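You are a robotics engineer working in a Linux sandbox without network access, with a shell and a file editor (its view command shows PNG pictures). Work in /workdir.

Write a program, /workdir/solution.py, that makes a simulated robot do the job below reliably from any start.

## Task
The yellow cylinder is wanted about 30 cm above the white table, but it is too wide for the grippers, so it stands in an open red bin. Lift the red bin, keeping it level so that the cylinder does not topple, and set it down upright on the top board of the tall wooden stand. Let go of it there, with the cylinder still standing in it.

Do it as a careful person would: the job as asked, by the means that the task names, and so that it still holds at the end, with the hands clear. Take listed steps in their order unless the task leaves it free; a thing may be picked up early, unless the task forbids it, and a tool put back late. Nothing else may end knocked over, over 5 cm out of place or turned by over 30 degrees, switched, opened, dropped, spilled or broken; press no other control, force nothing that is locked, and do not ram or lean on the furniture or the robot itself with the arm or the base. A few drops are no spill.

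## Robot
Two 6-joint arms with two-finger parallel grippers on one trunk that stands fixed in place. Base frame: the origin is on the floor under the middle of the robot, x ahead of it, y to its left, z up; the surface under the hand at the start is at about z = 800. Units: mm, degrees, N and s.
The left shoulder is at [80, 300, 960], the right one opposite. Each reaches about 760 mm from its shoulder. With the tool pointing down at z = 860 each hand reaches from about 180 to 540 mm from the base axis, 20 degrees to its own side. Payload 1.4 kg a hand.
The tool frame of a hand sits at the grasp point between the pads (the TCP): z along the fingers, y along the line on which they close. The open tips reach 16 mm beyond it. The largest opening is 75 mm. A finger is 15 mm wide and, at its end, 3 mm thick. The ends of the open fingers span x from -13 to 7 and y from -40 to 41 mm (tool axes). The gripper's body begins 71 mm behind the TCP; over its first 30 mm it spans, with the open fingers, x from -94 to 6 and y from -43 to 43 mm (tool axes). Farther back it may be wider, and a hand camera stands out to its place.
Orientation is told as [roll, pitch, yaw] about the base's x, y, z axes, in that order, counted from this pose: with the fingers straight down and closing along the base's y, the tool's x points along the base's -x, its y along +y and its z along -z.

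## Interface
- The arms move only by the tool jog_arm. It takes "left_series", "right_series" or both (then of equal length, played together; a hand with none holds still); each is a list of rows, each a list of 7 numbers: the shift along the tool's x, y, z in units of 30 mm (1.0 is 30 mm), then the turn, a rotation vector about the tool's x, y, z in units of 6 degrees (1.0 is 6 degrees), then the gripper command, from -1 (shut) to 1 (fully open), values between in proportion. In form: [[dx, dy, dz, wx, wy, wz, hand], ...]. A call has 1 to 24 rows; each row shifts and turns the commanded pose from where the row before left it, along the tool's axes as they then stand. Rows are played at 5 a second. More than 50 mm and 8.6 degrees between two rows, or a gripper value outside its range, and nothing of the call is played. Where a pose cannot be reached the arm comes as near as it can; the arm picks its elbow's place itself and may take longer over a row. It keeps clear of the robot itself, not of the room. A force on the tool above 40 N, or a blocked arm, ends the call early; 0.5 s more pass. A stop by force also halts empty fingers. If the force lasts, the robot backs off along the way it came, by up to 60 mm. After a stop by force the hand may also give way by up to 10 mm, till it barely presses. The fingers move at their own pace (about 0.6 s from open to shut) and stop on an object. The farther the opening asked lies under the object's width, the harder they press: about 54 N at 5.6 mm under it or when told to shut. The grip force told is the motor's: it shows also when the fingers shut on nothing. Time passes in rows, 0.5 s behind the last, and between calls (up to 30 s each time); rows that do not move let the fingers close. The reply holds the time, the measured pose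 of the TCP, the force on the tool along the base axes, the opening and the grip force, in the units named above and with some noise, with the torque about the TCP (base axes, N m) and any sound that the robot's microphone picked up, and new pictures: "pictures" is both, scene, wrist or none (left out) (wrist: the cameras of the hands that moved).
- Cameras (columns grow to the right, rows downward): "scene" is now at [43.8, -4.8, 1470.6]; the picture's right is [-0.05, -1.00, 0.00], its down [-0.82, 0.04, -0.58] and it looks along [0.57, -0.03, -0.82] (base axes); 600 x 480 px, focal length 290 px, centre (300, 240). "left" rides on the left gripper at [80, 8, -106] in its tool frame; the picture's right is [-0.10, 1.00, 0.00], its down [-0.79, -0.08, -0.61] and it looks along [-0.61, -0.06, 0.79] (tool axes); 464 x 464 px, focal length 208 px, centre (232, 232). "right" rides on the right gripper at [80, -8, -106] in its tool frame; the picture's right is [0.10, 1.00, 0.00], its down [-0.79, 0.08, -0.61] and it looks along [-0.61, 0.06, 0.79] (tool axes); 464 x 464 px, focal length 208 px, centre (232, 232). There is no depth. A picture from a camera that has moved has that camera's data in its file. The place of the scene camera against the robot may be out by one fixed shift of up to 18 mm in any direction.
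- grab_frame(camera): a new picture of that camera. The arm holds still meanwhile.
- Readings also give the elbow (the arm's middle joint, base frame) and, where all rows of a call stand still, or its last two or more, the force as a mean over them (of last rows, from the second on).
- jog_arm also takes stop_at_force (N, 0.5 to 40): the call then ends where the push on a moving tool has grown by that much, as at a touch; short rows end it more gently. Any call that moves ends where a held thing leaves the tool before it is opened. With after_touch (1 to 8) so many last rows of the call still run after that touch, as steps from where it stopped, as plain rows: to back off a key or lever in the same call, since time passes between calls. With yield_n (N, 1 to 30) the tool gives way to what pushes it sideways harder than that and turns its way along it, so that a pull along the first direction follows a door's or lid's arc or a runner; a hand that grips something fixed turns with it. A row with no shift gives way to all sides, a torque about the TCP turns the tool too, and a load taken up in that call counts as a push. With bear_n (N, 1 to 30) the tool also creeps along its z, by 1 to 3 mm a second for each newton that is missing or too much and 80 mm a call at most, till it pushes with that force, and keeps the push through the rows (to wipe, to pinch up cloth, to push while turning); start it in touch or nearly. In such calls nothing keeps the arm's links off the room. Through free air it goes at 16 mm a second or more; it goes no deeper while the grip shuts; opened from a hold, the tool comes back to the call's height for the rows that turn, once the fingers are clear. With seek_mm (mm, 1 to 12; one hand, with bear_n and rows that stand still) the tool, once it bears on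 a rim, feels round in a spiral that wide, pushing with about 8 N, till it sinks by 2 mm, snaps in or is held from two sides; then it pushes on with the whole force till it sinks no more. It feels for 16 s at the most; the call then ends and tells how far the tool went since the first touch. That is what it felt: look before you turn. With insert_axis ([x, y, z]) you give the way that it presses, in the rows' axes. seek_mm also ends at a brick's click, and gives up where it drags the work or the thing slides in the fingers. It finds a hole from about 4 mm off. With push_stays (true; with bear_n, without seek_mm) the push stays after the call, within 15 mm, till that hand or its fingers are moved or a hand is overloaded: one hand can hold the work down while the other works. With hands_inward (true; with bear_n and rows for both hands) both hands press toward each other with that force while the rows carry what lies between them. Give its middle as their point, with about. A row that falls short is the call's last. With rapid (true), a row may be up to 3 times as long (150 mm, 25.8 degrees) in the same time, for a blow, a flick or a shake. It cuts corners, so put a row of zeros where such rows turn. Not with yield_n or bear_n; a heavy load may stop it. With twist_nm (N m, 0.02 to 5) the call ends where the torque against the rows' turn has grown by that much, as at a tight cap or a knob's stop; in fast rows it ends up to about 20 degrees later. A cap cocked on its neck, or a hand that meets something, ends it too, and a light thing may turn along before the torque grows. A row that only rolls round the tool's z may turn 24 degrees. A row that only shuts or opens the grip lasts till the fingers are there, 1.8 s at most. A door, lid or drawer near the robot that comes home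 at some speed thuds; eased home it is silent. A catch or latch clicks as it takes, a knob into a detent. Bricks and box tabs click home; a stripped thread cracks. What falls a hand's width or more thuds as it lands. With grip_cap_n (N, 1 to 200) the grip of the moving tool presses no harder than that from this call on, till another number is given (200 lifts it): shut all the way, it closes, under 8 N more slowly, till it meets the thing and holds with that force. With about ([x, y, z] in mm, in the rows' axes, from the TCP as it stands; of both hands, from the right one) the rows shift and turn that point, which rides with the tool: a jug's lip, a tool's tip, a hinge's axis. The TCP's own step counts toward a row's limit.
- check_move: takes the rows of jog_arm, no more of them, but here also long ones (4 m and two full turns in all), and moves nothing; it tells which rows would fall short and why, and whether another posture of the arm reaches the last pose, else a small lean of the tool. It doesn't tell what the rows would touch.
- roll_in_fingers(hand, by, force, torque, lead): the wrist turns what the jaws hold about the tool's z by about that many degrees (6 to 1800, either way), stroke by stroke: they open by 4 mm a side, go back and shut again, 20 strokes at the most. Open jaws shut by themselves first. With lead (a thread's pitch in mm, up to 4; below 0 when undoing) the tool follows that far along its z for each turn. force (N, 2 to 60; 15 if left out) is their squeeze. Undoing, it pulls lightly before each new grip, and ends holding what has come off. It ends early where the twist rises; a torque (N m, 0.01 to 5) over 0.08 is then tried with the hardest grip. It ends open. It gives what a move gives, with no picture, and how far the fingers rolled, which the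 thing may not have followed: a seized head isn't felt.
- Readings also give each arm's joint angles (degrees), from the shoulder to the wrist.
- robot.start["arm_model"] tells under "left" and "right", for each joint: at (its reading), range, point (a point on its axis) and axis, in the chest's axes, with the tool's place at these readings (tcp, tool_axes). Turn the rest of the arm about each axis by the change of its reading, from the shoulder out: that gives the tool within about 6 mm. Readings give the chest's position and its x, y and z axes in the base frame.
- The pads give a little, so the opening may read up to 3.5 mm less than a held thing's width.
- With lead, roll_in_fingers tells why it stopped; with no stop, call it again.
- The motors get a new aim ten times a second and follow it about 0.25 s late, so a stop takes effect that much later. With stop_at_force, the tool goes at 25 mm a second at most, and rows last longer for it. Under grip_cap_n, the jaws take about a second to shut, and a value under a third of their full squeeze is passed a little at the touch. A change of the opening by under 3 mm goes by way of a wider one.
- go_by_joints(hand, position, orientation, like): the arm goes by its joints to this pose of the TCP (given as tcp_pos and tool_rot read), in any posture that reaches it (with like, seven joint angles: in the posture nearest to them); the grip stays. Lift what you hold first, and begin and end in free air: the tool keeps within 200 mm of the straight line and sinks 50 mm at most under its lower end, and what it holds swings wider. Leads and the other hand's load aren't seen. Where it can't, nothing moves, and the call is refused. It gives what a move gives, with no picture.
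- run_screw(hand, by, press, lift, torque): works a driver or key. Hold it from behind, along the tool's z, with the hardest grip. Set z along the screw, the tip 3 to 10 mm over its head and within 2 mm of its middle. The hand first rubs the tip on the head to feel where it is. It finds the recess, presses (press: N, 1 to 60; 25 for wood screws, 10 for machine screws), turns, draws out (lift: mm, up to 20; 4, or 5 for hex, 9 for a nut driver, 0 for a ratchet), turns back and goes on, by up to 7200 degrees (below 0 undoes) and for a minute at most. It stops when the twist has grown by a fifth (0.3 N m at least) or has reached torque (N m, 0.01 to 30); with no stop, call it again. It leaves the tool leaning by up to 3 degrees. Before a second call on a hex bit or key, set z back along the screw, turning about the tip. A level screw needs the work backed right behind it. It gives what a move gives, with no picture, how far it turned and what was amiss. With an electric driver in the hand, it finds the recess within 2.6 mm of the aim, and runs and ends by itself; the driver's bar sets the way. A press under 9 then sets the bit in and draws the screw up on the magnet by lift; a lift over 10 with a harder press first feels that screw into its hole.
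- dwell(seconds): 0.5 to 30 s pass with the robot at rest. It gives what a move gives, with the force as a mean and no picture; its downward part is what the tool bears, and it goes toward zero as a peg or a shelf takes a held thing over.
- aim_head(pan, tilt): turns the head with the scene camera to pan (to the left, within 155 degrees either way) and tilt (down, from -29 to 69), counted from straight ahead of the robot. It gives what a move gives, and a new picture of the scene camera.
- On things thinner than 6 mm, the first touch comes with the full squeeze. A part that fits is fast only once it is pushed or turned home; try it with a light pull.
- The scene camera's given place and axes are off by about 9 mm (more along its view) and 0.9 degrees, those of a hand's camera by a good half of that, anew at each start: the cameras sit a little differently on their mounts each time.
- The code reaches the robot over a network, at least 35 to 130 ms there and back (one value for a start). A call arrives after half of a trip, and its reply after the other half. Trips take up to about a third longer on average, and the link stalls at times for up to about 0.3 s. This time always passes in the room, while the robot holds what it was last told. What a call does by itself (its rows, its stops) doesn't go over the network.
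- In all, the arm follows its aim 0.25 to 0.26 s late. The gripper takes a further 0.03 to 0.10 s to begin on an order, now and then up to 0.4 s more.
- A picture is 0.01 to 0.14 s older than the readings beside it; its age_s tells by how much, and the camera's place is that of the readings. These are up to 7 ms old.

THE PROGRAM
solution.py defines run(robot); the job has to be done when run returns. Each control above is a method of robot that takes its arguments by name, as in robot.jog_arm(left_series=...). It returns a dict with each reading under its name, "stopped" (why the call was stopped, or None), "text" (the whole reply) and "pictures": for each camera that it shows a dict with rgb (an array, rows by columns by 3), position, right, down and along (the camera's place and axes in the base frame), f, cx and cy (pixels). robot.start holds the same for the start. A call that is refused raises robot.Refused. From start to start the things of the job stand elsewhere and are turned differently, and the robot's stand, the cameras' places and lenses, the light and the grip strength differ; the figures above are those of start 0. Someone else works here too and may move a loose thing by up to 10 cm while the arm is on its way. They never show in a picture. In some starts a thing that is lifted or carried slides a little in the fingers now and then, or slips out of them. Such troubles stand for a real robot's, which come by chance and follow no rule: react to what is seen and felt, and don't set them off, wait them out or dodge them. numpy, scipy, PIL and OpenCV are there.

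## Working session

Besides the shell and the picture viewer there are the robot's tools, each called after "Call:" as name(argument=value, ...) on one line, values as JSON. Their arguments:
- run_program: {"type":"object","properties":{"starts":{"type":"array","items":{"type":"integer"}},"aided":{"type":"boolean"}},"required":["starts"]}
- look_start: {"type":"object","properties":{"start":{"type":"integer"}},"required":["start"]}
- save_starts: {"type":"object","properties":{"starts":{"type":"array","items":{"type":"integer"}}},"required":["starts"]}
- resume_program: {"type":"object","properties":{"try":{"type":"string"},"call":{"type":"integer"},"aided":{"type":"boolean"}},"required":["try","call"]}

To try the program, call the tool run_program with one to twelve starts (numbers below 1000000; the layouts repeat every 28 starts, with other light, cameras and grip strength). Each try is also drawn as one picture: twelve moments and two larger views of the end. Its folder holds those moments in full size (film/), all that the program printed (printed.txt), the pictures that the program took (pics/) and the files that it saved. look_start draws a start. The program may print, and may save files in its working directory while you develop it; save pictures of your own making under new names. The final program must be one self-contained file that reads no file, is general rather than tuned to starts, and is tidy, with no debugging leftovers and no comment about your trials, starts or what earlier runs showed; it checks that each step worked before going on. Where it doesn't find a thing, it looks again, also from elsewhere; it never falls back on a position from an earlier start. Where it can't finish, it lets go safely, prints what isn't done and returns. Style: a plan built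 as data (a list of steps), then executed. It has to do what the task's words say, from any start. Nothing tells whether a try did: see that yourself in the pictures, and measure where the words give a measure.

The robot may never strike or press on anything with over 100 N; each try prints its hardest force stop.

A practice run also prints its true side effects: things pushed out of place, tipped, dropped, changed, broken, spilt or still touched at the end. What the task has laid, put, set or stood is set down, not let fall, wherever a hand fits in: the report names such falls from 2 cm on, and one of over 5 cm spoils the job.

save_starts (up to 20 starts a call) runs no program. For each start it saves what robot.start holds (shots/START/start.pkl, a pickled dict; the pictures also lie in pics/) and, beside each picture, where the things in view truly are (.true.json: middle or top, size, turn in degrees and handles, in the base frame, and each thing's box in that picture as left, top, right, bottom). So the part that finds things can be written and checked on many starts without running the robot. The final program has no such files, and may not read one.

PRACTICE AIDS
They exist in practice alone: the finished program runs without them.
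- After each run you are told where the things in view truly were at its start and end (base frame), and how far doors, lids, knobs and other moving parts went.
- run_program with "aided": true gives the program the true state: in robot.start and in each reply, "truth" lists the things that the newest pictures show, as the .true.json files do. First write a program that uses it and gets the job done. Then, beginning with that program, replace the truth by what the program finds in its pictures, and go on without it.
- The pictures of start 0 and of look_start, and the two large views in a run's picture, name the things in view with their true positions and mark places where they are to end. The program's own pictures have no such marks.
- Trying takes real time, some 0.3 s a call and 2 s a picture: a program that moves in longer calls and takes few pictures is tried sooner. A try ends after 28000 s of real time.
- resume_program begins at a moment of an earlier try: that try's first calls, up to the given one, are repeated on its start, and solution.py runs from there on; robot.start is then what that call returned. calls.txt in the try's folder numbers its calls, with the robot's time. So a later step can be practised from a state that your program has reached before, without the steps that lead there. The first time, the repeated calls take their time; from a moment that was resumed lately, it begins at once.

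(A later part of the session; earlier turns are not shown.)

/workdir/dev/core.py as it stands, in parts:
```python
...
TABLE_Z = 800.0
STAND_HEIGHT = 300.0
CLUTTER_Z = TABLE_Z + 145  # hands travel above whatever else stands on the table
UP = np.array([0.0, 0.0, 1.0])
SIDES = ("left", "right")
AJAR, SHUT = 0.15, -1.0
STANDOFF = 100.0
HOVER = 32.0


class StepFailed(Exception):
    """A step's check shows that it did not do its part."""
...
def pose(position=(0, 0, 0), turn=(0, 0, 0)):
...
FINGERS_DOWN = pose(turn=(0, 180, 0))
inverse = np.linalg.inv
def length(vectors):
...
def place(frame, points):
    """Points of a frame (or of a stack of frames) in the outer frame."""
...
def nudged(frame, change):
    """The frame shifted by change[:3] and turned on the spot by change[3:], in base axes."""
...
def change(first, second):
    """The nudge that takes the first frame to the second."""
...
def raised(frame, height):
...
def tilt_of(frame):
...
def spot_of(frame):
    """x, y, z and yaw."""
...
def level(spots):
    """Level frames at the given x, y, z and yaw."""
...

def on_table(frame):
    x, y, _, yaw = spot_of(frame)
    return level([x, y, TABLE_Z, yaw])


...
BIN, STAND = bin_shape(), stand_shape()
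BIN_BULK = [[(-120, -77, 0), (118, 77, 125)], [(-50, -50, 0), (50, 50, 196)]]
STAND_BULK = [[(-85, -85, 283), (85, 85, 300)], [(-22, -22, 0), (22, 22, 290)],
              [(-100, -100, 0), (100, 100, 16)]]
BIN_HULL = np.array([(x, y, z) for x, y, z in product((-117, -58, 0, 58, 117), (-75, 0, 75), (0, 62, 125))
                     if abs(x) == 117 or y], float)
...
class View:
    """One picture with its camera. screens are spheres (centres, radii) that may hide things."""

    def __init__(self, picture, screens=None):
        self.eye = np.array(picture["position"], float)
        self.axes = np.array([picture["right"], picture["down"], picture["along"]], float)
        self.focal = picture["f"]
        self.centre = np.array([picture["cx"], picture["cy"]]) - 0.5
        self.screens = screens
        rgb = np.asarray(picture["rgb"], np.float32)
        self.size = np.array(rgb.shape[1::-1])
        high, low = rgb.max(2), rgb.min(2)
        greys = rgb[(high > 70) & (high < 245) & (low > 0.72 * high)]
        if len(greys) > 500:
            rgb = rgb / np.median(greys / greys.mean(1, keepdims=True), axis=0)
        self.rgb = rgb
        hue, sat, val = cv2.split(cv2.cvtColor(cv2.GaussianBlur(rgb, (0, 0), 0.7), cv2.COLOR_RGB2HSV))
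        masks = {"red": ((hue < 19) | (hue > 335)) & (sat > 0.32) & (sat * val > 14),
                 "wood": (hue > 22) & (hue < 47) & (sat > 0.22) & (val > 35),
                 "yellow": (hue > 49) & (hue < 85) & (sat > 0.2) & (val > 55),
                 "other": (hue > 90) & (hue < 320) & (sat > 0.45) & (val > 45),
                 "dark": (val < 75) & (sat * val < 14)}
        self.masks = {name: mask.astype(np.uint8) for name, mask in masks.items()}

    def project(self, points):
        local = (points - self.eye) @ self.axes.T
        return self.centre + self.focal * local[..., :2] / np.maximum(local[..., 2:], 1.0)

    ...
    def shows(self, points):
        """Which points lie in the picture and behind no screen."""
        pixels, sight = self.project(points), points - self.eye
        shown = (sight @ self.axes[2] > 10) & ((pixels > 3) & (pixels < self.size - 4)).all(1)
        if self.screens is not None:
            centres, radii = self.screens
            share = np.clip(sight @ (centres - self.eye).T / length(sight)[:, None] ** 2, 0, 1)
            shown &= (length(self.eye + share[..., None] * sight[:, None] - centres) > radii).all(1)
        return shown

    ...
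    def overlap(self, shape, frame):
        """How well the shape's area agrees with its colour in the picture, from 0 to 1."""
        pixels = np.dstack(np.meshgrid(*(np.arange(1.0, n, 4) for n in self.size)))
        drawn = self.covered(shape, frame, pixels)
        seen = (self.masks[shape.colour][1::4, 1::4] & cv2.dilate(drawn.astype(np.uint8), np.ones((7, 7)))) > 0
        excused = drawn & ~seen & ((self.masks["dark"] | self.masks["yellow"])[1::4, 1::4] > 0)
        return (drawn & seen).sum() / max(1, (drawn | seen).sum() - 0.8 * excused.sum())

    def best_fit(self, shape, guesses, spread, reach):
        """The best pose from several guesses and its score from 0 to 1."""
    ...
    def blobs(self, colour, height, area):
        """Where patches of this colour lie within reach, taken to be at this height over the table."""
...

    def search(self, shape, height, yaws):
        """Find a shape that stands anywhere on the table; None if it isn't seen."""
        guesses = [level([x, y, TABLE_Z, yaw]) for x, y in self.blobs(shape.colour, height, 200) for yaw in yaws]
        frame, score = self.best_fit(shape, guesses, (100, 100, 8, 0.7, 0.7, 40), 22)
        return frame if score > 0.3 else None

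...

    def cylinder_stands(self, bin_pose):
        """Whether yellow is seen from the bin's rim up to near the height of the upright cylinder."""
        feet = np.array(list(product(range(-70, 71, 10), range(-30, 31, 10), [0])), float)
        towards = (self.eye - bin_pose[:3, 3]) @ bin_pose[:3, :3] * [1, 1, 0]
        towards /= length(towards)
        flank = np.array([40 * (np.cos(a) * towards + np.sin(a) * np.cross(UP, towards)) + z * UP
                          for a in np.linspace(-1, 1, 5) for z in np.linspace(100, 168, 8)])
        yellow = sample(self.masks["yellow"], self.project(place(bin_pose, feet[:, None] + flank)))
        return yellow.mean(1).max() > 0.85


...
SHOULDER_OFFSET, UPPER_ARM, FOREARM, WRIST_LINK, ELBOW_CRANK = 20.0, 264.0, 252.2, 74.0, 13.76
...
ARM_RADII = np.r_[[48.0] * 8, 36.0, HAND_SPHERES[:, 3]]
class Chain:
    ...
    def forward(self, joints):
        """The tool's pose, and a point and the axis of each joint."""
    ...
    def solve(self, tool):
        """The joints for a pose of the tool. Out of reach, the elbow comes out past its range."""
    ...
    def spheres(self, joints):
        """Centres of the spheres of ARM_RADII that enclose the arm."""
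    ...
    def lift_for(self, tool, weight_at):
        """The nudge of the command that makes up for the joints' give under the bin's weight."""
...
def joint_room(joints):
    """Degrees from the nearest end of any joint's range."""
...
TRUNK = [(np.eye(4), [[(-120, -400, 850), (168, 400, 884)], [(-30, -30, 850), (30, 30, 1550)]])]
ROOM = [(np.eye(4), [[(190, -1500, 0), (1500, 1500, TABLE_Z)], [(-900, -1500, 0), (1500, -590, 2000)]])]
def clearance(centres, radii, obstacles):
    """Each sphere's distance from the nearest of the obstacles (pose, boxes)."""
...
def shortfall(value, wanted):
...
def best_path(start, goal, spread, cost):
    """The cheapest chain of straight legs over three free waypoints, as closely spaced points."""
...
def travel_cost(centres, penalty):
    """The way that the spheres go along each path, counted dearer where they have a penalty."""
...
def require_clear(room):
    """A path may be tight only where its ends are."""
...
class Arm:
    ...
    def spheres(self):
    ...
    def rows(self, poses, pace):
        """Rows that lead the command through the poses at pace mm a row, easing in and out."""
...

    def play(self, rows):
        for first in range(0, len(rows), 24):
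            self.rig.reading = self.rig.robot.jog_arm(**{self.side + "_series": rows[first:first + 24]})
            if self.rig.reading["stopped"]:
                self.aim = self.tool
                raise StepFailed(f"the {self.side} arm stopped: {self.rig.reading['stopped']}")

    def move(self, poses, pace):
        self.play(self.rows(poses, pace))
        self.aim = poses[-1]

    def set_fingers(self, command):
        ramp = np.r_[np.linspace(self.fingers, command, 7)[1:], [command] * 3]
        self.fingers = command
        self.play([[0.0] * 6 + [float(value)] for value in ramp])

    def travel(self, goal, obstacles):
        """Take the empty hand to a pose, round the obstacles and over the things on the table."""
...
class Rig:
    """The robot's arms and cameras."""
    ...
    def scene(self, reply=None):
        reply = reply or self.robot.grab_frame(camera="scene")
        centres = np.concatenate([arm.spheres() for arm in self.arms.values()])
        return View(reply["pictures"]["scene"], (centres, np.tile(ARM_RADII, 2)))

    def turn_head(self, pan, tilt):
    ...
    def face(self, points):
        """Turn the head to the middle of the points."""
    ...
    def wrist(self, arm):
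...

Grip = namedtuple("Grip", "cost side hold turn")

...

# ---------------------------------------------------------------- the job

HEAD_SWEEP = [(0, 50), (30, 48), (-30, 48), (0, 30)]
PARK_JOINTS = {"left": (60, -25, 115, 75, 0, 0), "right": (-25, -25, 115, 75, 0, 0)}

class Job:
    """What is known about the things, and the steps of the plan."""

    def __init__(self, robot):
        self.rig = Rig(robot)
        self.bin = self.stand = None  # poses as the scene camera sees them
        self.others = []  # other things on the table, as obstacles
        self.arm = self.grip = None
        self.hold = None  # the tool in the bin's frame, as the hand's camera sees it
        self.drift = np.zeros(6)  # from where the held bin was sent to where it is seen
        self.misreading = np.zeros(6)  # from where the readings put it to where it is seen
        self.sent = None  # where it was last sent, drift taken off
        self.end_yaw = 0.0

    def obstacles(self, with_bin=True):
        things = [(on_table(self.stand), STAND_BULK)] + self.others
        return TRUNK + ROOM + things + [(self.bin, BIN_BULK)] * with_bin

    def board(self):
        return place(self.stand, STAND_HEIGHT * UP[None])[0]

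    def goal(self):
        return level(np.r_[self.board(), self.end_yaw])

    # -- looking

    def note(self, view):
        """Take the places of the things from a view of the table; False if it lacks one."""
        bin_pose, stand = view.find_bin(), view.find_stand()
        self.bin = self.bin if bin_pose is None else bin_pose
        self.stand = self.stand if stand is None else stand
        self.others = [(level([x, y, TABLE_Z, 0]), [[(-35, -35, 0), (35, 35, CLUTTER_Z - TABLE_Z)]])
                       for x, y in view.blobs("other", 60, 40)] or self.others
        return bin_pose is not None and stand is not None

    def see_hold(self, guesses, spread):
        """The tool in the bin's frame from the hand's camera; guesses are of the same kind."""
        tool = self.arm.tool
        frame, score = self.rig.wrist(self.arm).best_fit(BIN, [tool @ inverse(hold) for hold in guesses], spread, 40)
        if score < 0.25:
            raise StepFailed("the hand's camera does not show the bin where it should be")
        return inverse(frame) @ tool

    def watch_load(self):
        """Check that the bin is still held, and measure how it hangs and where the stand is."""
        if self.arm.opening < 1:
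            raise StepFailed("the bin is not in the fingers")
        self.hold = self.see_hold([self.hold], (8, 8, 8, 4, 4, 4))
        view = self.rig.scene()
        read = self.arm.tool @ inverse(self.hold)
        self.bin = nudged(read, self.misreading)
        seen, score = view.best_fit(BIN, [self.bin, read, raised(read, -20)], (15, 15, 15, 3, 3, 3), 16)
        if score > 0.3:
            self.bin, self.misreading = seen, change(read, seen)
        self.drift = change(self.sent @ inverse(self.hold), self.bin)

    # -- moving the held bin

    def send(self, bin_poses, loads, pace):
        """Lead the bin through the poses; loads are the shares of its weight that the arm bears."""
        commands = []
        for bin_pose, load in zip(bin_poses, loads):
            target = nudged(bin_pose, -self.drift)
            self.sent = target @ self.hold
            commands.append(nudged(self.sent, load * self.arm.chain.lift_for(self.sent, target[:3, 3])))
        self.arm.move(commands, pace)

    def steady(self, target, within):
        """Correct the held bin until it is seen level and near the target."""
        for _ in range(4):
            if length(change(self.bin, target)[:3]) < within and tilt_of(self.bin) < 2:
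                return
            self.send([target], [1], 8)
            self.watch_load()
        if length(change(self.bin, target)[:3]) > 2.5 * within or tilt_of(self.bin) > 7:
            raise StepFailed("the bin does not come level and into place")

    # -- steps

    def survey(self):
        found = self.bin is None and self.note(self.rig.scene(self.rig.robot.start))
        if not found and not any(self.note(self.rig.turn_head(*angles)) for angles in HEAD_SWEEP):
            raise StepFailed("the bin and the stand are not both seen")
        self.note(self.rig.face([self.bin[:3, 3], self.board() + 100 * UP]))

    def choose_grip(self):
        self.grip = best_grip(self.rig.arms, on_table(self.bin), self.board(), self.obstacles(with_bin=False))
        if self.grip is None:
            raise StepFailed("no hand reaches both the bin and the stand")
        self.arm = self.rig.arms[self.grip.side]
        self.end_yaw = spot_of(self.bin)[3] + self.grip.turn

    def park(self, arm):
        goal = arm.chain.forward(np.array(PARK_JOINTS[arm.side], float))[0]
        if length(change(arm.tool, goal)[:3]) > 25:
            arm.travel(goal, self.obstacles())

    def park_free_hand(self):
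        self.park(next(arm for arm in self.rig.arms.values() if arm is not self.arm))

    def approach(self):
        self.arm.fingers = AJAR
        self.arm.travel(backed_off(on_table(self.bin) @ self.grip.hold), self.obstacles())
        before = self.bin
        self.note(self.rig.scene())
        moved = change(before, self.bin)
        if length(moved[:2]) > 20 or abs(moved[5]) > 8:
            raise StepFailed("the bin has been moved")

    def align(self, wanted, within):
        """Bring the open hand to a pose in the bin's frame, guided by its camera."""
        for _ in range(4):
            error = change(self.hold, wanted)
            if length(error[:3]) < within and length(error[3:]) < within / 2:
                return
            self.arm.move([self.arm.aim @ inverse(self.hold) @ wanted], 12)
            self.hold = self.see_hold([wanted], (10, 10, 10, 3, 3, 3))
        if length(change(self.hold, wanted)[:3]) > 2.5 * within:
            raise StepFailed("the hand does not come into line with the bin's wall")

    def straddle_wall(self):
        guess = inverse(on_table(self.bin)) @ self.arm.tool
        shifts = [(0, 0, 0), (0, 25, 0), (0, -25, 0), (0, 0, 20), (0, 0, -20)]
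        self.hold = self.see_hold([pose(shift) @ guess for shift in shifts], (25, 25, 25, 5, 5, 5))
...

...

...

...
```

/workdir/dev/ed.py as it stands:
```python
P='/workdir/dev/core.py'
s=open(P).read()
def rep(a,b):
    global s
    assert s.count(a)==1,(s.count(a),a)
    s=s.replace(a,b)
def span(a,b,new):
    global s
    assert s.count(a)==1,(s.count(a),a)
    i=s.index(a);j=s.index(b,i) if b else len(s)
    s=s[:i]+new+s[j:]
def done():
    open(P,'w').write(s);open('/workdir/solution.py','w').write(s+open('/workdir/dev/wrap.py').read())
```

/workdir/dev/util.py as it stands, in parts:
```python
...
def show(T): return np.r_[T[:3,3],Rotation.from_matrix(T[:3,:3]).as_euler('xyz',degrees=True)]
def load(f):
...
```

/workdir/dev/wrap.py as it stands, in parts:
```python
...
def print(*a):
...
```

```bash
cd /workdir/dev; python - <<'E'
from ed import *
span('Grip = namedtuple(','# ---------------------------------------------------------------- the job','''Grip = namedtuple("Grip", "cost side before hold after turn")


def by_wall(wall, x, z, pitch):
    """The tool in the bin's frame: in line with a side wall, leaning from upright towards the bin's back."""
    return pose((x, 73 * wall, z), (0, -pitch, 0)) @ FINGERS_DOWN


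def best_grip(arms, source, target, obstacles):
    """The hand, hold and turn of the bin that leave most room on the way from source to target."""
    turns = np.arange(-45, 46, 5.0)
    ends = level([np.r_[target, spot_of(source)[3] + turn] for turn in turns])
    grips = []
    for side, wall, pitch in product(SIDES, (1, -1), range(47, 84, 3)):
        hold, chain = by_wall(wall, -64, 100, pitch), arms[side].chain
        before, after = by_wall(wall, -145, 150, pitch), by_wall(wall, -165, 140, max(pitch, 72))
        joints = chain.solve(np.stack(np.broadcast_arrays(
            source @ before, source @ hold, ends @ hold, raised(ends @ hold, HOVER), ends @ after)))
        room = joint_room(joints).min(0)
        bend = joints[..., 2].min(0) - ELBOW_CRANK
        space = clearance(chain.spheres(joints), ARM_RADII, obstacles).min((0, 2))
        cost = (12 * shortfall(room, 20) + 20 * shortfall(bend, 50) + 12 * shortfall(space + 15, 45)
                + ((pitch - 56) / 14) ** 2 + (turns / 22) ** 2)
        grips += [Grip(cost[i], side, before, hold, after, turns[i])
                  for i in np.flatnonzero((room > 4) & (bend > 20) & (space > -15))]
    return min(grips, key=lambda grip: grip.cost, default=None)


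''')
done()
E
cat > t9.py <<'E'
from util import *
class Fake:
    def __init__(s,i): s.start=pickle.load(open(f'/workdir/shots/{i}/start.pkl','rb'))
job=Job(Fake(2))
L=[(450,91),(477,130),(339,130),(500,368),(549,80),(450,-98),(500,57),(489,180),(450,228),(500,235),(570,80),(550,216),(450,-49),(450,332),(407,130),(550,5),(450,212),(550,119),(525,130),(500,96),(450,236),(550,4),(500,-38),(500,345),(550,30),(550,2),(379,180)]
def g(x,y,db=(0,0),ds=(0,0)):
    job.bin=level([x+db[0],y+db[1],800,0]);job.stand=level([x+70+ds[0],y-300+ds[1],800,0]);job.others=[(level([x+50,y+270,800,0]),[[(-35,-35,0),(35,35,145)]])]
    r=best_grip(job.rig.arms,job.bin,job.board(),job.obstacles(False))
    return '   ----    ' if r is None else '%s%s%d%+03d:%-4.0f'%(r.side[0],'+' if r.hold[1,3]>0 else '-',-show(r.hold@FINGERS_DOWN)[4].round(),r.turn,r.cost)
D=[(100*np.cos(a),100*np.sin(a)) for a in np.radians(range(0,360,45))]
for i,(x,y) in enumerate(L):
    print('%2d'%i,g(x,y),'|',*[g(x,y,db=d) for d in D],'|',*[g(x,y,ds=d) for d in D],sep='')
E
python t9.py
```

```text
 0r-59+00:0   |r-59+00:0   r-59+00:0   r-59+00:0   r-56-05:9   r-53-05:10  r-56-05:9   r-59+00:0   r-59+00:0   |r-68-05:3   r-65+00:2   r-62+00:0   r-56+00:0   r-56+00:0   r-56+00:0   r+59+05:0   r-65-05:2   
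 1r-62+00:0   |r-62+00:0   r-62+00:0   r-62+00:0   r-65+00:1   r-71+00:10  r-65+00:1   r-62+00:0   r-62+00:0   |r-74+00:3   r-71+00:3   r-65+05:1   r-59+05:0   r-56+00:0   r-56+00:0   r-62-05:0   r-68-05:1   
 2r-53+10:7   |r-56+05:0   r-56+05:1   r-53+10:7      ----       ----       ----    r-53+10:7   r-56+05:1   |r-53+00:10  r-53+10:10  r-53+15:8   r-53+20:9      ----       ----    r-53-05:7   r-53-05:7   
 3l+68-05:1   |l+68-05:1   l+68-05:1   l+68-05:1   l+68-05:1   l+68-05:3   l+65-05:6   l+68-05:3   l+68-05:1   |l+77-05:7   l+74+00:2   l+65+00:1   l+59+00:0   l+62+00:0   l+68-05:1   l+74-10:3   l+77-10:7   
 4r-71+00:1   |r-71+00:1   r-71+00:1   r-71+00:1   r-68-05:2   r-68-05:3   r-68-05:2   r-71+00:1   r-71+00:1   |r-80-10:6   r-80+00:4   r-71+00:2   r-65+00:0   r-59+00:0   r-62-05:0   r+71+05:1   r-77-10:3   
 5r+59+00:0   |r+59+00:0   r+59+00:0   r+59+00:0   r+56+05:9   r+56+05:10  r+56+05:9   r+59+00:0   r+59+00:0   |r+68+05:3   r+65+05:2   r-59-05:0   r+56+00:0   r+56+00:0   r+59+00:0   r+62-05:0   r+65+00:3   
 6r-65+00:0   |r-65+00:0   r-65+00:0   r-65+00:0   r-62-05:1   r-65+00:3   r-62-05:1   r-65+00:0   r-65+00:0   |r-77-05:3   r-74+00:2   r-65+00:1   r-59+00:0   r-56+00:0   r+59+00:0   r+65+00:0   r+71+10:2   
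 7r-65+00:1   |r-65+00:1   r-74+00:2   r-74+00:2   r-65+00:1   r-71+00:6   r-65+00:1   r-65+00:1   r-65+00:1   |r-77+00:3   r-77+05:3   r-71+05:1   r-62+05:0   r-59+00:0   r-59+00:0   r-65+00:0   r-71-05:1   
 8r-62+05:1   |r-65+00:1   l+71-15:3   l+68-20:8      ----    r-56+10:16  r-71+00:9   r-62+05:1   r-65+00:0   |r-71+05:7   r-71+10:7   l+62-10:3   r-62+10:1   r-59+05:0   r-56+00:0   r-59+00:0   r-65+00:2   
 9r-71+00:1   |r-74+00:2   l+77-10:3   l+74-15:6   r-74+00:14  r-68+05:3   r-68+05:3   r-71+00:1   r-71+00:1   |r-80+05:5   r-80+10:5   r-77+05:3   r-68+05:1   r-62+00:0   r-62+00:0   r-65+00:1   r-74+00:2   
10r-71-05:2   |r-71-05:2   r-71-05:2   r-71-05:2   r-71-05:2   r-71-05:3   r-71-05:2   r-71-05:2   r-71-05:2   |r-83-10:8   r-80-05:6   r-74+00:2   r-65+00:1   r-62+00:0   r-65-05:0   r+71+10:2   r-80-10:5   
11r-74+00:2   |r-77+00:4   l+83-15:8   l+83-15:11  r-74+00:3   r-71+05:6   r-74+00:3   r-74+00:2   r-74+00:2   |r-83+00:10  r-83+05:10  r-80+05:4   r-71+05:1   r-65+00:0   r-65+00:0   r-71+00:1   r-80-05:4   
12r+59+05:0   |r+59+05:0   r+59+05:0   r+59+05:0   r+56+05:9   r+53+05:10  r+56+05:9   r+59+05:0   r+59+05:0   |r+68+05:3   r-65-05:2   r-59-05:0   r-56+00:0   r+56+00:0   r+56+00:0   r+62+00:0   r+65+00:2   
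13l+65-10:2   |l+68-05:1   l+68-05:1   l+68-05:1   l+65-10:1   l+59-10:19  r-71+05:10  l+62-10:3   l+65-10:1   |l+71-10:12  l+65-05:4   l+62+00:0   l+59+00:0   l+59-05:0   l+62-15:2   l+68-20:7   l+74-15:14  
14r-56+00:1   |r-59+00:0   r-59+00:0   r-56+00:1   r-53+05:8      ----    r-53+05:8   r-56+00:1   r-59+00:0   |r-65+00:2   r-65+05:1   r-62+00:1   r-56+10:1   r-56+10:1   r-56+00:1   r-56+00:1   r-65+00:1   
15r-71-05:1   |r-71-05:1   r-71-05:1   r-71-05:1   r-68-10:2   r-68-10:3   r-68-10:2   r-71-05:1   r-71-05:1   |r-80-15:6   r-77-05:3   r-71+00:1   r-62-05:0   r-62+00:0   r+62+05:0   r+71+00:1   r+77+10:3   
16r-62+05:1   |r-65+00:0   r-77+00:3   l+68-20:10  r-74+00:13  r-56+05:14  r-71+00:9   r-62+05:1   r-65+00:0   |r-71+05:6   r-71+10:6   r-65+15:3   r-62+05:0   r-59+05:0   r-56+00:0   r-59+00:0   r-65+00:2   
17r-71+00:1   |r-71+00:1   r-71+00:1   r-71+00:1   r-71+00:2   r-68-05:4   r-71+00:2   r-71+00:1   r-71+00:1   |r-83-05:7   r-80+00:5   r-74+00:2   r-65+00:1   r-62+00:0   r-62-05:0   r-71-05:1   r-77-10:3   
18r-68+00:1   |r-68+00:1   r-68+00:1   r-68+00:1   r-65+00:2   r-65+00:2   r-65+00:2   r-68+00:1   r-68+00:1   |r-80-05:4   r-77+00:4   r-71+05:2   r-65+00:0   r-59+00:0   r-62+00:0   r-68-05:1   r-74-05:2   
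19r-65+00:0   |r-65+00:0   r-65+00:0   r-65+00:0   r-62-05:1   r-65+00:3   r-62-05:1   r-65+00:0   r-65+00:0   |r-77-05:3   r-74+00:2   r-68+00:1   r-59+00:0   r-56+00:0   r-59+00:0   r+65+05:0   r-71-10:2   
20r-62+05:1   |r-68+00:1   l+71-15:3   l+68-20:6   l+65-20:24  r-56+10:17  r-71+00:9   r-62+05:1   r-65+05:0   |r-71+05:7   r-71+10:8   l+62-10:3   r-62+10:1   r-59+05:0   r-59+00:0   r-62+00:0   r-65+00:3   
21r-71-05:1   |r-71-05:1   r-71-05:1   r-71-05:1   r-68-10:2   r-68-10:3   r-68-10:2   r-71-05:1   r-71-05:1   |r-80-15:6   r-77-05:3   r-71+00:1   r-62-05:0   r-62+00:0   r+62+05:0   r+71+00:1   r+77+10:3   
22r+65+05:0   |r+65+05:0   r+65+05:0   r+65+05:0   r+62+05:1   r+65+05:3   r+62+05:1   r+65+05:0   r+65+05:0   |r+77+05:3   r-71-10:2   r-65+00:0   r-59+00:0   r+56+00:0   r+59+00:0   r+65+00:1   r+74+00:2   
23l+71-05:2   |l+71-05:1   l+71-05:1   l+71-05:1   l+71-05:1   l+68-05:6   l+65-10:8   r-77+10:3   l+71-05:1   |l+80-05:10  l+74+00:3   l+65+00:1   l+62+00:0   l+62-05:0   l+68-10:1   l+74-15:5   l+80-10:10  
24r-71-05:1   |r-71-05:1   r-71-05:1   r-71-05:1   r-68-10:1   r-68-10:3   r-68-10:1   r-71-05:1   r-71-05:1   |r-80-10:6   r-77-05:4   r-71+00:1   r-62+00:0   r-59-05:0   r+62+05:0   r+71+00:1   r+77+10:3   
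25r-71-05:1   |r-71-05:1   r-71-05:1   r-71-05:1   r-68-10:2   r-68-10:3   r-68-10:2   r-71-05:1   r-71-05:1   |r-80-15:6   r-77-05:3   r-71+00:1   r-62-05:0   r+62+00:0   r+62+05:0   r+71+00:1   r+77+10:3   
26r-53+10:7   |r-59+00:0   r-62+00:0   r-74+00:13     ----       ----       ----    r-53+10:7   r-59+00:0   |r-71+00:9   r-71+00:9   r-71+00:9   r-53+20:7   r-53+20:8   r-53+05:7   r-53+00:6   r-56+00:9   
```

```bash
cd /workdir/dev; python - <<'E'
from ed import *
rep('''STANDOFF = 100.0
HOVER = 32.0
''','''HOVER = 32.0
ATTEMPTS = 6
''')
rep('''def on_table(frame):
    x, y, _, yaw = spot_of(frame)
    return level([x, y, TABLE_Z, yaw])
''','''def resting(frame):
    """The frame set level at the height of the table or of the stand's board, whichever is nearer."""
    x, y, z, yaw = spot_of(frame)
    return level([x, y, TABLE_Z + STAND_HEIGHT * (z > TABLE_Z + STAND_HEIGHT / 2), yaw])
''')
rep('by_wall(wall, -145, 150, pitch)','by_wall(wall, -160, 165, pitch)')
rep('''        excused = drawn & ~seen & ((self.masks["dark"] | self.masks["yellow"])[1::4, 1::4] > 0)
''','''        excused = drawn & ~seen & (sum(self.masks.values())[1::4, 1::4] > 0)
''')
span('    def search(self, shape','    def cylinder_stands','''    def search(self, shape, spots):
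        """The shape's pose from guesses of x, y, z and yaw; None if it isn't seen."""
        frame, score = self.best_fit(shape, [level(spot) for spot in spots], (100, 100, 8, 0.7, 0.7, 40), 22)
        return frame if score > 0.3 else None

    def find_bin(self, heights=(0,)):
        """The bin, standing at one of these heights over the table."""
        return self.search(BIN, [(x, y, TABLE_Z + height, yaw) for height in heights
                                 for x, y in self.blobs("red", height + 65, 200) for yaw in range(0, 360, 30)])

    def find_stand(self, last=None):
        """The stand, from its board, its foot or its last pose."""
        spots = [(x, y, TABLE_Z, yaw) for height in (STAND_HEIGHT, 10)
                 for x, y in self.blobs("wood", height, 200) for yaw in (-30, 0, 30)]
        return self.search(STAND, spots if last is None else spots + [spot_of(resting(last))])

''')
span('    def play(self, rows):','    def set_fingers','''    def play(self, rows):
        for first in range(0, len(rows), 24):
            self.rig.reading = self.rig.robot.jog_arm(**{self.side + "_series": rows[first:first + 24]})
            if self.rig.reading["stopped"]:
                self.aim = self.tool
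                raise StepFailed(f"the {self.side} arm stopped: {self.rig.reading['stopped']}")

    def move(self, poses, pace):
        self.play(self.rows(poses, pace))
        self.aim = poses[-1]

''')
span('class Job:',None,'''class Job:
    """What is known about the things, and the steps that the plans are made of."""

    def __init__(self, robot):
        self.rig = Rig(robot)
        self.bin = self.stand = None  # poses as the scene camera sees them
        self.others = []  # other things on the table, as obstacles
        self.arm = self.grip = None
        self.origin = None  # where the bin stood when the grip was chosen
        self.hold = None  # the tool in the bin's frame, while the hand is at the bin
        self.load = 0.0  # the share of the bin's weight that the arm bears
        self.misreading = np.zeros(6)  # from where the readings put the held bin to where it is seen

    def obstacles(self, with_bin=True):
        things = [(resting(self.stand), STAND_BULK)] + self.others
        return TRUNK + ROOM + things + [(self.bin, BIN_BULK)] * with_bin

    def board(self):
        return place(self.stand, STAND_HEIGHT * UP[None])[0]

    def on_board(self):
        return level(np.r_[self.board(), spot_of(self.origin)[3] + self.grip.turn])

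    def at_origin(self):
        return self.origin

    def holding(self):
        return self.arm is not None and self.arm.fingers == SHUT and 1 < self.arm.opening < 16

    def bin_is_placed(self):
        return length(self.bin[:3, 3] - self.board()) < 40 and tilt_of(self.bin) < 6

    # -- looking

    def note(self, view, heights=(0, STAND_HEIGHT)):
        """Take the places of the things from a view of the table; False if it lacks one."""
        bin_pose, stand = view.find_bin(heights), view.find_stand(self.stand)
        self.bin = self.bin if bin_pose is None else bin_pose
        self.stand = self.stand if stand is None else stand
        self.others = [(level([x, y, TABLE_Z, 0]), [[(-35, -35, 0), (35, 35, CLUTTER_Z - TABLE_Z)]])
                       for x, y in view.blobs("other", 60, 40)] or self.others
        return bin_pose is not None and stand is not None

    def see_hold(self, guesses, spread):
        """Measure the hold with the hand's camera, from guesses of it; False if the bin isn't seen."""
        tool = self.arm.tool
        frame, score = self.rig.wrist(self.arm).best_fit(BIN, [tool @ inverse(hold) for hold in guesses], spread, 40)
        self.hold = inverse(frame) @ tool if score > 0.4 else guesses[0]
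        return score > 0.4

    def watch_load(self):
        """Check that the bin is still held, and measure how it hangs and where the stand is."""
        if not self.holding():
            raise StepFailed("the bin is not in the fingers")
        self.see_hold([drooped(self.hold, angle) for angle in (0, 7, 15)], (8, 8, 8, 4, 4, 4))
        view = self.rig.scene()
        read = self.arm.tool @ inverse(self.hold)
        self.bin = nudged(read, self.misreading)
        seen, score = view.best_fit(BIN, [self.bin, read, raised(read, -20)], (15, 15, 15, 3, 3, 3), 16)
        if score > 0.3:
            self.bin, self.misreading = seen, change(read, seen)
        view.screen(place(self.bin, BIN_SPHERES[:, :3]), BIN_SPHERES[:, 3])
        stand = view.find_stand(self.stand)
        if stand is not None and length(change(self.stand, stand)[:2]) > 18:
            self.stand = stand

    # -- moving the hand at the bin

    def shift_hold(self, wanted, pace):
        self.arm.move([self.arm.aim @ inverse(self.hold) @ wanted], pace)

    def align(self, wanted, within):
        """Bring the open hand to a pose in the bin's frame, guided by its camera."""
        for _ in range(4):
            error = change(self.hold, wanted)
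            if length(error[:3]) < within and length(error[3:]) < within / 2:
                return
            self.shift_hold(wanted, 12)
            if not self.see_hold([wanted], (10, 10, 10, 3, 3, 3)) or length(change(self.hold, wanted)[:3]) > 30:
                raise StepFailed("the hand's camera does not show the bin where it was")
        if length(change(self.hold, wanted)[:3]) > 2.5 * within:
            raise StepFailed("the hand does not come into line with the bin's wall")

    def send(self, bin_poses, loads, pace):
        """Lead the held bin through the poses; loads are the shares of its weight that the arm bears."""
        def command(bin_pose, load):
            tool = bin_pose @ self.hold
            return nudged(tool, load * self.arm.chain.lift_for(tool, bin_pose[:3, 3]))

        offset = change(command(self.bin, self.load), self.arm.aim)
        self.load = max(loads)
        self.arm.move([nudged(command(*pair), offset) for pair in zip(bin_poses, loads)], pace)
        self.load = loads[-1]
        self.watch_load()

    def hover(self, destination, within):
        """Correct the held bin until it is seen level and a little above its destination."""
        def miss():
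            return length(change(self.bin, raised(destination(self), HOVER))[:3])

        for _ in range(4):
            if (miss() < within and tilt_of(self.bin) < 2) or miss() > 60:
                break
            self.send([raised(destination(self), HOVER)], [1], 8)
        return miss() < 2.5 * within and tilt_of(self.bin) < 6

    def carry_stages(self, goal):
        """Level poses of the bin that lead round the obstacles to the goal, in short stretches."""
        obstacles, chain = self.obstacles(with_bin=False), self.arm.chain
        radii = np.r_[ARM_RADII, np.zeros(len(BIN_HULL))]

        def bodies(spots):
            joints = chain.solve(level(spots) @ self.hold)
            return joints, np.concatenate([chain.spheres(joints), place(level(spots), BIN_HULL)], -2)

        def cost(spots):
            joints, centres = bodies(spots)
            strain = shortfall(joint_room(joints), 15) + shortfall(joints[..., 2] - ELBOW_CRANK, 40)
            tightness = shortfall(clearance(centres, radii, obstacles), 45)
            return travel_cost(centres, 300 * tightness) + 300 * strain.sum(-1)

        path = best_path(spot_of(self.bin), spot_of(goal), (50, 50, 70, 6), cost)
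        require_clear(clearance(bodies(path)[1], radii, obstacles))
        way = np.cumsum(length(np.diff(path[:, :3], axis=0)))
        stages = np.ceil(way / way[-1] * np.ceil(way[-1] / 130) - 1e-9)
        return [level(path[1:][stages == stage]) for stage in np.unique(stages)]

    # -- steps

    def survey(self):
        found = self.note(self.rig.scene(self.rig.robot.start if self.bin is None else None))
        if not found and not any(self.note(self.rig.turn_head(*angles)) for angles in HEAD_SWEEP):
            raise StepFailed("the bin and the stand are not both seen")
        self.note(self.rig.face([self.bin[:3, 3], self.board() + 100 * UP]))

    def choose_grip(self):
        grip = best_grip(self.rig.arms, resting(self.bin), self.board(), self.obstacles(with_bin=False))
        if grip is None:
            raise StepFailed("no hand reaches both the bin and the stand")
        self.grip, self.arm, self.origin = grip, self.rig.arms[grip.side], level(spot_of(self.bin))

    def park(self, arm):
        goal = arm.chain.forward(np.array(PARK_JOINTS[arm.side], float))[0]
        if length(change(arm.tool, goal)[:3]) > 25:
            arm.travel(goal, self.obstacles())

    def park_free_hand(self):
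        self.park(next(arm for arm in self.rig.arms.values() if arm is not self.arm))

    def approach(self):
        self.arm.fingers = AJAR
        self.arm.travel(resting(self.bin) @ self.grip.before, self.obstacles())
        self.note(self.rig.scene())
        moved = change(self.origin, self.bin)
        if length(moved[:2]) > 20 or abs(moved[5]) > 8:
            raise StepFailed("the bin has been moved")

    def straddle_wall(self):
        guess = inverse(resting(self.bin)) @ self.arm.tool
        shifts = [(0, 0, 0), (0, 25, 0), (0, -25, 0), (0, 0, 20), (0, 0, -20)]
        if not self.see_hold([pose(shift) @ guess for shift in shifts], (25, 25, 25, 5, 5, 5)):
            raise StepFailed("the hand's camera does not show the bin")
        before, hold = self.grip.before, self.grip.hold
        self.align(before, 12)
        self.align(nudged(before, 0.35 * change(before, hold)), 6)
        self.align(hold, 3.5)

    def close_fingers(self):
        self.arm.set_fingers(SHUT)
        self.load, self.misreading = 0.0, change(self.arm.tool @ inverse(self.hold), self.bin)
        self.watch_load()

    def lift_off(self):
        start = level(spot_of(self.bin))
        self.send([start, raised(start, HOVER)], [1, 1], 8)
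        if not self.hover(Job.at_origin, 16):
            raise StepFailed("the bin does not come up level")

    def carry(self, destination):
        for _ in range(3):
            stand = self.stand
            for poses in self.carry_stages(raised(destination(self), HOVER)):
                if self.stand is stand:
                    self.send(poses, [1] * len(poses), 16)
            if self.stand is stand and self.hover(destination, 9):
                return
        raise StepFailed("the bin does not come level over its place")

    def set_down(self, destination):
        self.send([destination(self)] * 2, [1, 0], 5)
        before = self.arm.tool
        self.arm.move([raised(before, -3)], 5)
        if before[2, 3] - self.arm.tool[2, 3] > 12:
            self.load = 1.0
            raise StepFailed("nothing takes the bin's weight")

    def let_go(self):
        self.arm.set_fingers(AJAR)
        if self.arm.opening < 25:
            raise StepFailed("the fingers do not open")
        self.shift_hold(self.grip.after if resting(self.bin)[2, 3] > TABLE_Z else self.grip.before, 10)
        self.hold = None

    def clear_away(self):
        self.note(self.rig.scene())
        self.park(self.arm)

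    def check_result(self):
        self.survey()
        if not self.bin_is_placed():
            raise StepFailed("the bin is not seen upright on the board")
        if not self.rig.scene().cylinder_stands(self.bin):
            raise StepFailed("the cylinder is not seen standing in the bin")


# ---------------------------------------------------------------- plans

Step = namedtuple("Step", "name action arguments", defaults=[()])
SURVEY = [Step("find the bin and the stand", Job.survey)]
PICK_UP = [Step("choose a hand and a grip", Job.choose_grip),
           Step("park the free hand", Job.park_free_hand),
           Step("bring the hand before the bin", Job.approach),
           Step("put the fingers astride the wall", Job.straddle_wall),
           Step("grip the wall", Job.close_fingers),
           Step("lift the bin and level it", Job.lift_off)]
DELIVER = [Step("carry the bin over the board", Job.carry, (Job.on_board,)),
           Step("set the bin on the board", Job.set_down, (Job.on_board,))]
PUT_BACK = [Step("see how the bin hangs", Job.watch_load),
            Step("carry the bin back", Job.carry, (Job.at_origin,)),
            Step("set the bin where it stood", Job.set_down, (Job.at_origin,))]
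LET_GO = [Step("let go and draw back", Job.let_go)]
CLEAR_AWAY = [Step("take the hand away", Job.clear_away)]
CHECK = [Step("check the result", Job.check_result)]


def work_plan(job):
    """The steps from what the survey has shown to the finished job."""
    return CHECK if job.bin_is_placed() else PICK_UP + DELIVER + LET_GO + CLEAR_AWAY + CHECK


def retreat_plan(job):
    """The steps that leave the bin standing and the hand clear of it, from wherever a plan broke off."""
    parts = [(PUT_BACK, job.holding() and job.load > 0), (LET_GO, job.hold is not None),
             (CLEAR_AWAY, job.arm is not None)]
    return [step for steps, needed in parts if needed for step in steps]


def execute(job, plan):
    """Take the steps in turn; False as soon as one fails."""
    for step in plan:
        try:
            step.action(job, *step.arguments)
        except (StepFailed, job.rig.robot.Refused) as trouble:
            print(f"Could not {step.name}: {trouble}.")
            return False
    return True


def run(robot):
    job = Job(robot)
    for _ in range(ATTEMPTS):
        if execute(job, retreat_plan(job) + SURVEY) and execute(job, work_plan(job)):
            print("Done: the bin stands on the top board with the cylinder upright in it.")
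            return
    for _ in range(ATTEMPTS):
        if execute(job, retreat_plan(job)):
            break
    print("Not done: the bin is not known to stand on the top board with the cylinder upright in it.")
''')
rep('''def best_grip(arms''','''def drooped(hold, angle):
    """The hold after the bin's back has sunk by this angle, its front bearing against the hand."""
    pivot = pose((-112, 0, 105))
    return pivot @ pose(turn=(0, -angle, 0)) @ inverse(pivot) @ hold


def best_grip(arms''')
rep('''    """One picture with its camera. screens are spheres (centres, radii) that may hide things."""

    def __init__(self, picture, screens=None):''','''    """One picture with its camera."""

    def __init__(self, picture):''')
rep('''        self.screens = screens
''','''        self.screens = []
''')
rep('''        if self.screens is not None:
            centres, radii = self.screens
''','''        for centres, radii in self.screens:
''')
rep('''    def project(self, points):''','''    def screen(self, centres, radii):
        """Expect nothing to show behind these spheres."""
        self.screens.append((centres, radii))

    def project(self, points):''')
rep('''        reply = reply or self.robot.grab_frame(camera="scene")
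        centres = np.concatenate([arm.spheres() for arm in self.arms.values()])
        return View(reply["pictures"]["scene"], (centres, np.tile(ARM_RADII, 2)))
''','''        view = View((reply or self.robot.grab_frame(camera="scene"))["pictures"]["scene"])
        for arm in self.arms.values():
            view.screen(arm.spheres(), ARM_RADII)
        return view
''')
rep('''BIN_HULL = ''','''BIN_SPHERES = np.array([(x, y, 60, 72) for x, y in product((-75, 0, 75), (-35, 35))] + [(0, 0, 165, 55)], float)
BIN_HULL = ''')
done()
E
cat > wrap.py <<'E'


# ===== development logging =====
import pickle as _pk, time as _tm
np.set_printoptions(precision=1,suppress=True,linewidth=220)
def _show(T): return None if T is None else np.r_[T[:3,3],Rotation.from_matrix(T[:3,:3]).as_euler('yxz',degrees=True)[[1,0,2]]]
_LOG=[];_TXT=[]
import builtins as _b
def print(*a):
    t=' '.join(str(x) for x in a);_TXT.append(t)
    if not t.startswith((' ','==')): _b.print(t)
class _Spy:
    def __init__(s,r): s._r=r; s.start=r.start; s.Refused=r.Refused; s.truth=None; s.n=0
    def __getattr__(s,n):
        def f(**k):
            r=getattr(s._r,n)(**k); s.n+=1
            for x in r.get('truth',[]) if n=='grab_frame' else []:
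                if x['name']=='parts bin': s.truth=[(y['name'][:5],y['centre'],y['yaw']+90,y['tilt'],y['foot_top_z']) for y in r['truth'] if y['name'] in('parts bin','yellow cylinder')]
            if n=='jog_arm':
                extra={a:b for a,b in r.items() if not a.startswith(('left_','right_','chest','head','pictures','text','time_s','truth','right joints','left joints')) and b}
                if extra: print('   EXTRA call',s.n,r['time_s'],extra)
                if r['stopped']: print('   TEXT',r['text'].replace('\n',' | '))
            return r
        return f
def _wrap(cls,name,after):
    old=getattr(cls,name)
    def new(s,*a,**k):
        out=old(s,*a,**k); after(s,out,*a,**k); return out
    setattr(cls,name,new)
def _mv(s,o,*a,**k):
    r=s.rig.reading
    print('   mv #%d t'%s.rig.robot.n,r['time_s'],s.side,'aim',_show(s.aim@FINGERS_DOWN),'err',change(s.aim,s.tool),'F',r[s.side+'_contact_force'],'gap',s.opening,r[s.side+'_grip_force'],'q',s.chain.solve(s.aim).round())
_wrap(Arm,'move',_mv);_wrap(Arm,'set_fingers',_mv)
_wrap(View,'best_fit',lambda s,o,shape,*a:print('     fit','scene' if s.screens else 'wrist',shape.colour,_show(o[0]),'%.2f'%o[1]))
_wrap(Job,'see_hold',lambda s,o,*a:print('   hold',o,_show(s.hold@FINGERS_DOWN)))
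def _wl(s,o,*a):
    print('   LOAD bin',_show(s.bin),'misread',s.misreading,'TRUE',s.rig.robot.truth)
    _LOG.append(dict(step=_STEP[0],side=s.arm.side,base=s.arm.chain.base,aim=s.arm.aim,tool=s.arm.tool,hold=s.hold,bin=s.bin,stand=s.stand,load=s.load,truth=s.rig.robot.truth,t=s.rig.reading['time_s'],grip=s.rig.reading[s.arm.side+'_grip_force']))
_wrap(Job,'watch_load',_wl)
_STEP=[None]
def _named(st):
    def f(job,*a):
        _STEP[0]=st.name
        print('==',st.name,'t',job.rig.reading['time_s'],'cpu %.1f'%_tm.process_time()); out=st.action(job,*a)
        if st.action is Job.choose_grip: print('GRIP',job.grip.side,_show(job.grip.hold@FINGERS_DOWN)[[1,4]],job.grip.turn,'%.1f'%job.grip.cost)
        return out
    return st._replace(action=f)
_execute=execute
def execute(job,plan): return _execute(job,[_named(s) for s in plan])
_run=run
def run(robot):
    try: _run(_Spy(robot))
    finally:
        if _LOG: print('tilts',[int(round(tilt_of(l['bin']))) for l in _LOG],'pitch',[int(round(-_show(l['hold']@FINGERS_DOWN)[4])) for l in _LOG],'gz',[int(round(l['hold'][2,3])) for l in _LOG],'grip',_LOG[0]['grip'])
        _pk.dump(_LOG,open('log.pkl','wb')); open('log.txt','w').write('\n'.join(_TXT)+'\n')
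E
python -c "
from ed import *
done()"; python t9.py | cut -c1-110; python -c "import sys; sys.path.insert(0,'/workdir'); import solution"
```

```text
 0r-59+00:0   |r-59+00:0   r-59+00:0   r-59+00:0   r-56-05:9   r-53-05:10  r-56-05:9   r-59+00:0   r-59+00:0  
 1r-62+00:0   |r-62+00:0   r-62+00:0   r-62+00:0   r-62+00:2   r-71+00:10  r-65+00:1   r-62+00:0   r-62+00:0  
 2r-53+10:9   |r-56+05:0   r-56+05:1   r-50+00:12     ----       ----       ----    r-53+10:8   r-56+05:1   |r
 3l+68-05:1   |l+68-05:1   l+68-05:1   l+68-05:1   l+68-05:1   l+68-05:3   l+65-05:5   l+68-05:2   l+68-05:1  
 4r-71+00:1   |r-71+00:1   r-71+00:1   r-71+00:1   r-68-05:1   r-68-05:1   r-68-05:1   r-71+00:1   r-71+00:1  
 5r+59+00:0   |r+59+00:0   r+59+00:0   r+59+00:0   r+56+05:9   r+56+05:10  r+56+05:9   r+59+00:0   r+59+00:0  
 6r-65+00:0   |r-65+00:0   r-65+00:0   r-65+00:0   r-65+00:0   r-68+00:3   r-65+00:0   r-65+00:0   r-65+00:0  
 7r-65+00:1   |r-65+00:1   r-74+00:2   r-74+00:2   r-65+00:1   r-68+00:6   r-65+00:1   r-65+00:1   r-65+00:1  
 8r-65+00:0   |r-65+00:1   l+71-15:3   l+71-15:5      ----    r-56+10:17  r-71+00:9   r-65+00:0   r-65+00:0   
 9r-71+00:1   |r-74+00:2   l+77-10:4   l+74-15:5   l+71-15:14  r-68+05:4   r-68+05:1   r-71+00:1   r-71+00:1  
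10r-71-05:2   |r-71-05:2   r-71-05:2   r-71-05:2   r-71-05:2   r-71-05:2   r-71-05:2   r-71-05:2   r-71-05:2  
11r-74+00:2   |r-77+00:4   l+83-15:8   l+80-15:11  r-74+00:3   r-71+05:3   r-74+00:3   r-74+00:2   r-74+00:2  
12r+59+05:0   |r+59+05:0   r+59+05:0   r+59+05:0   r+56+05:9   r+53+05:10  r+56+05:9   r+59+05:0   r+59+05:0  
13l+65-10:1   |l+68-05:1   l+68-05:1   l+68-05:1   l+65-10:1   l+59-10:19  r-71+00:13  r-68+15:2   l+65-10:1  
14r-56+00:1   |r-59+00:0   r-59+00:0   r-56+00:1   r-53+00:12     ----    r-56+00:12  r-56+00:1   r-59+00:0   
15r-71-05:1   |r-71-05:1   r-71-05:1   r-71-05:1   r-68-10:1   r-68-10:1   r-68-10:1   r-71-05:1   r-71-05:1  
16r-65+00:0   |r-65+00:0   r-77+00:3   l+71-20:7      ----    r-56+05:15  r-71+00:9   r-65+00:0   r-65+00:0   
17r-71+00:1   |r-71+00:1   r-71+00:1   r-71+00:1   r-71+00:1   r-68-05:2   r-71+00:1   r-71+00:1   r-71+00:1  
18r-68+00:1   |r-68+00:1   r-68+00:1   r-68+00:1   r-68+00:1   r-68+00:1   r-68+00:1   r-68+00:1   r-68+00:1  
19r-65+00:0   |r-65+00:0   r-65+00:0   r-65+00:0   r-65+00:0   r-68+00:3   r-65+00:0   r-65+00:0   r-65+00:0  
20r-65+05:0   |r-68+00:1   l+71-15:3   l+71-15:4   l+65-20:24  r-56+10:19  r-71+00:9   r-65+05:0   r-65+05:0  
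21r-71-05:1   |r-71-05:1   r-71-05:1   r-71-05:1   r-68-10:1   r-68-10:1   r-68-10:1   r-71-05:1   r-71-05:1  
22r+65+05:0   |r+65+05:0   r+65+05:0   r+65+05:0   r+65+05:0   r+68+00:3   r+65+05:0   r+65+05:0   r+65+05:0  
23l+71-05:1   |l+71-05:1   l+71-05:1   l+71-05:1   l+71-05:1   l+68-05:6   r-74+10:5   l+68-05:3   l+71-05:1  
24r-71-05:1   |r-71-05:1   r-71-05:1   r-71-05:1   r-68-10:1   r-68-10:1   r-68-10:1   r-71-05:1   r-71-05:1  
25r-71-05:1   |r-71-05:1   r-71-05:1   r-71-05:1   r-68-10:1   r-68-10:1   r-68-10:1   r-71-05:1   r-71-05:1  
26r-53+10:7   |r-59+00:0   r-65+00:1   r-77+00:25     ----       ----       ----    r-53+10:7   r-59+00:0   |r
```

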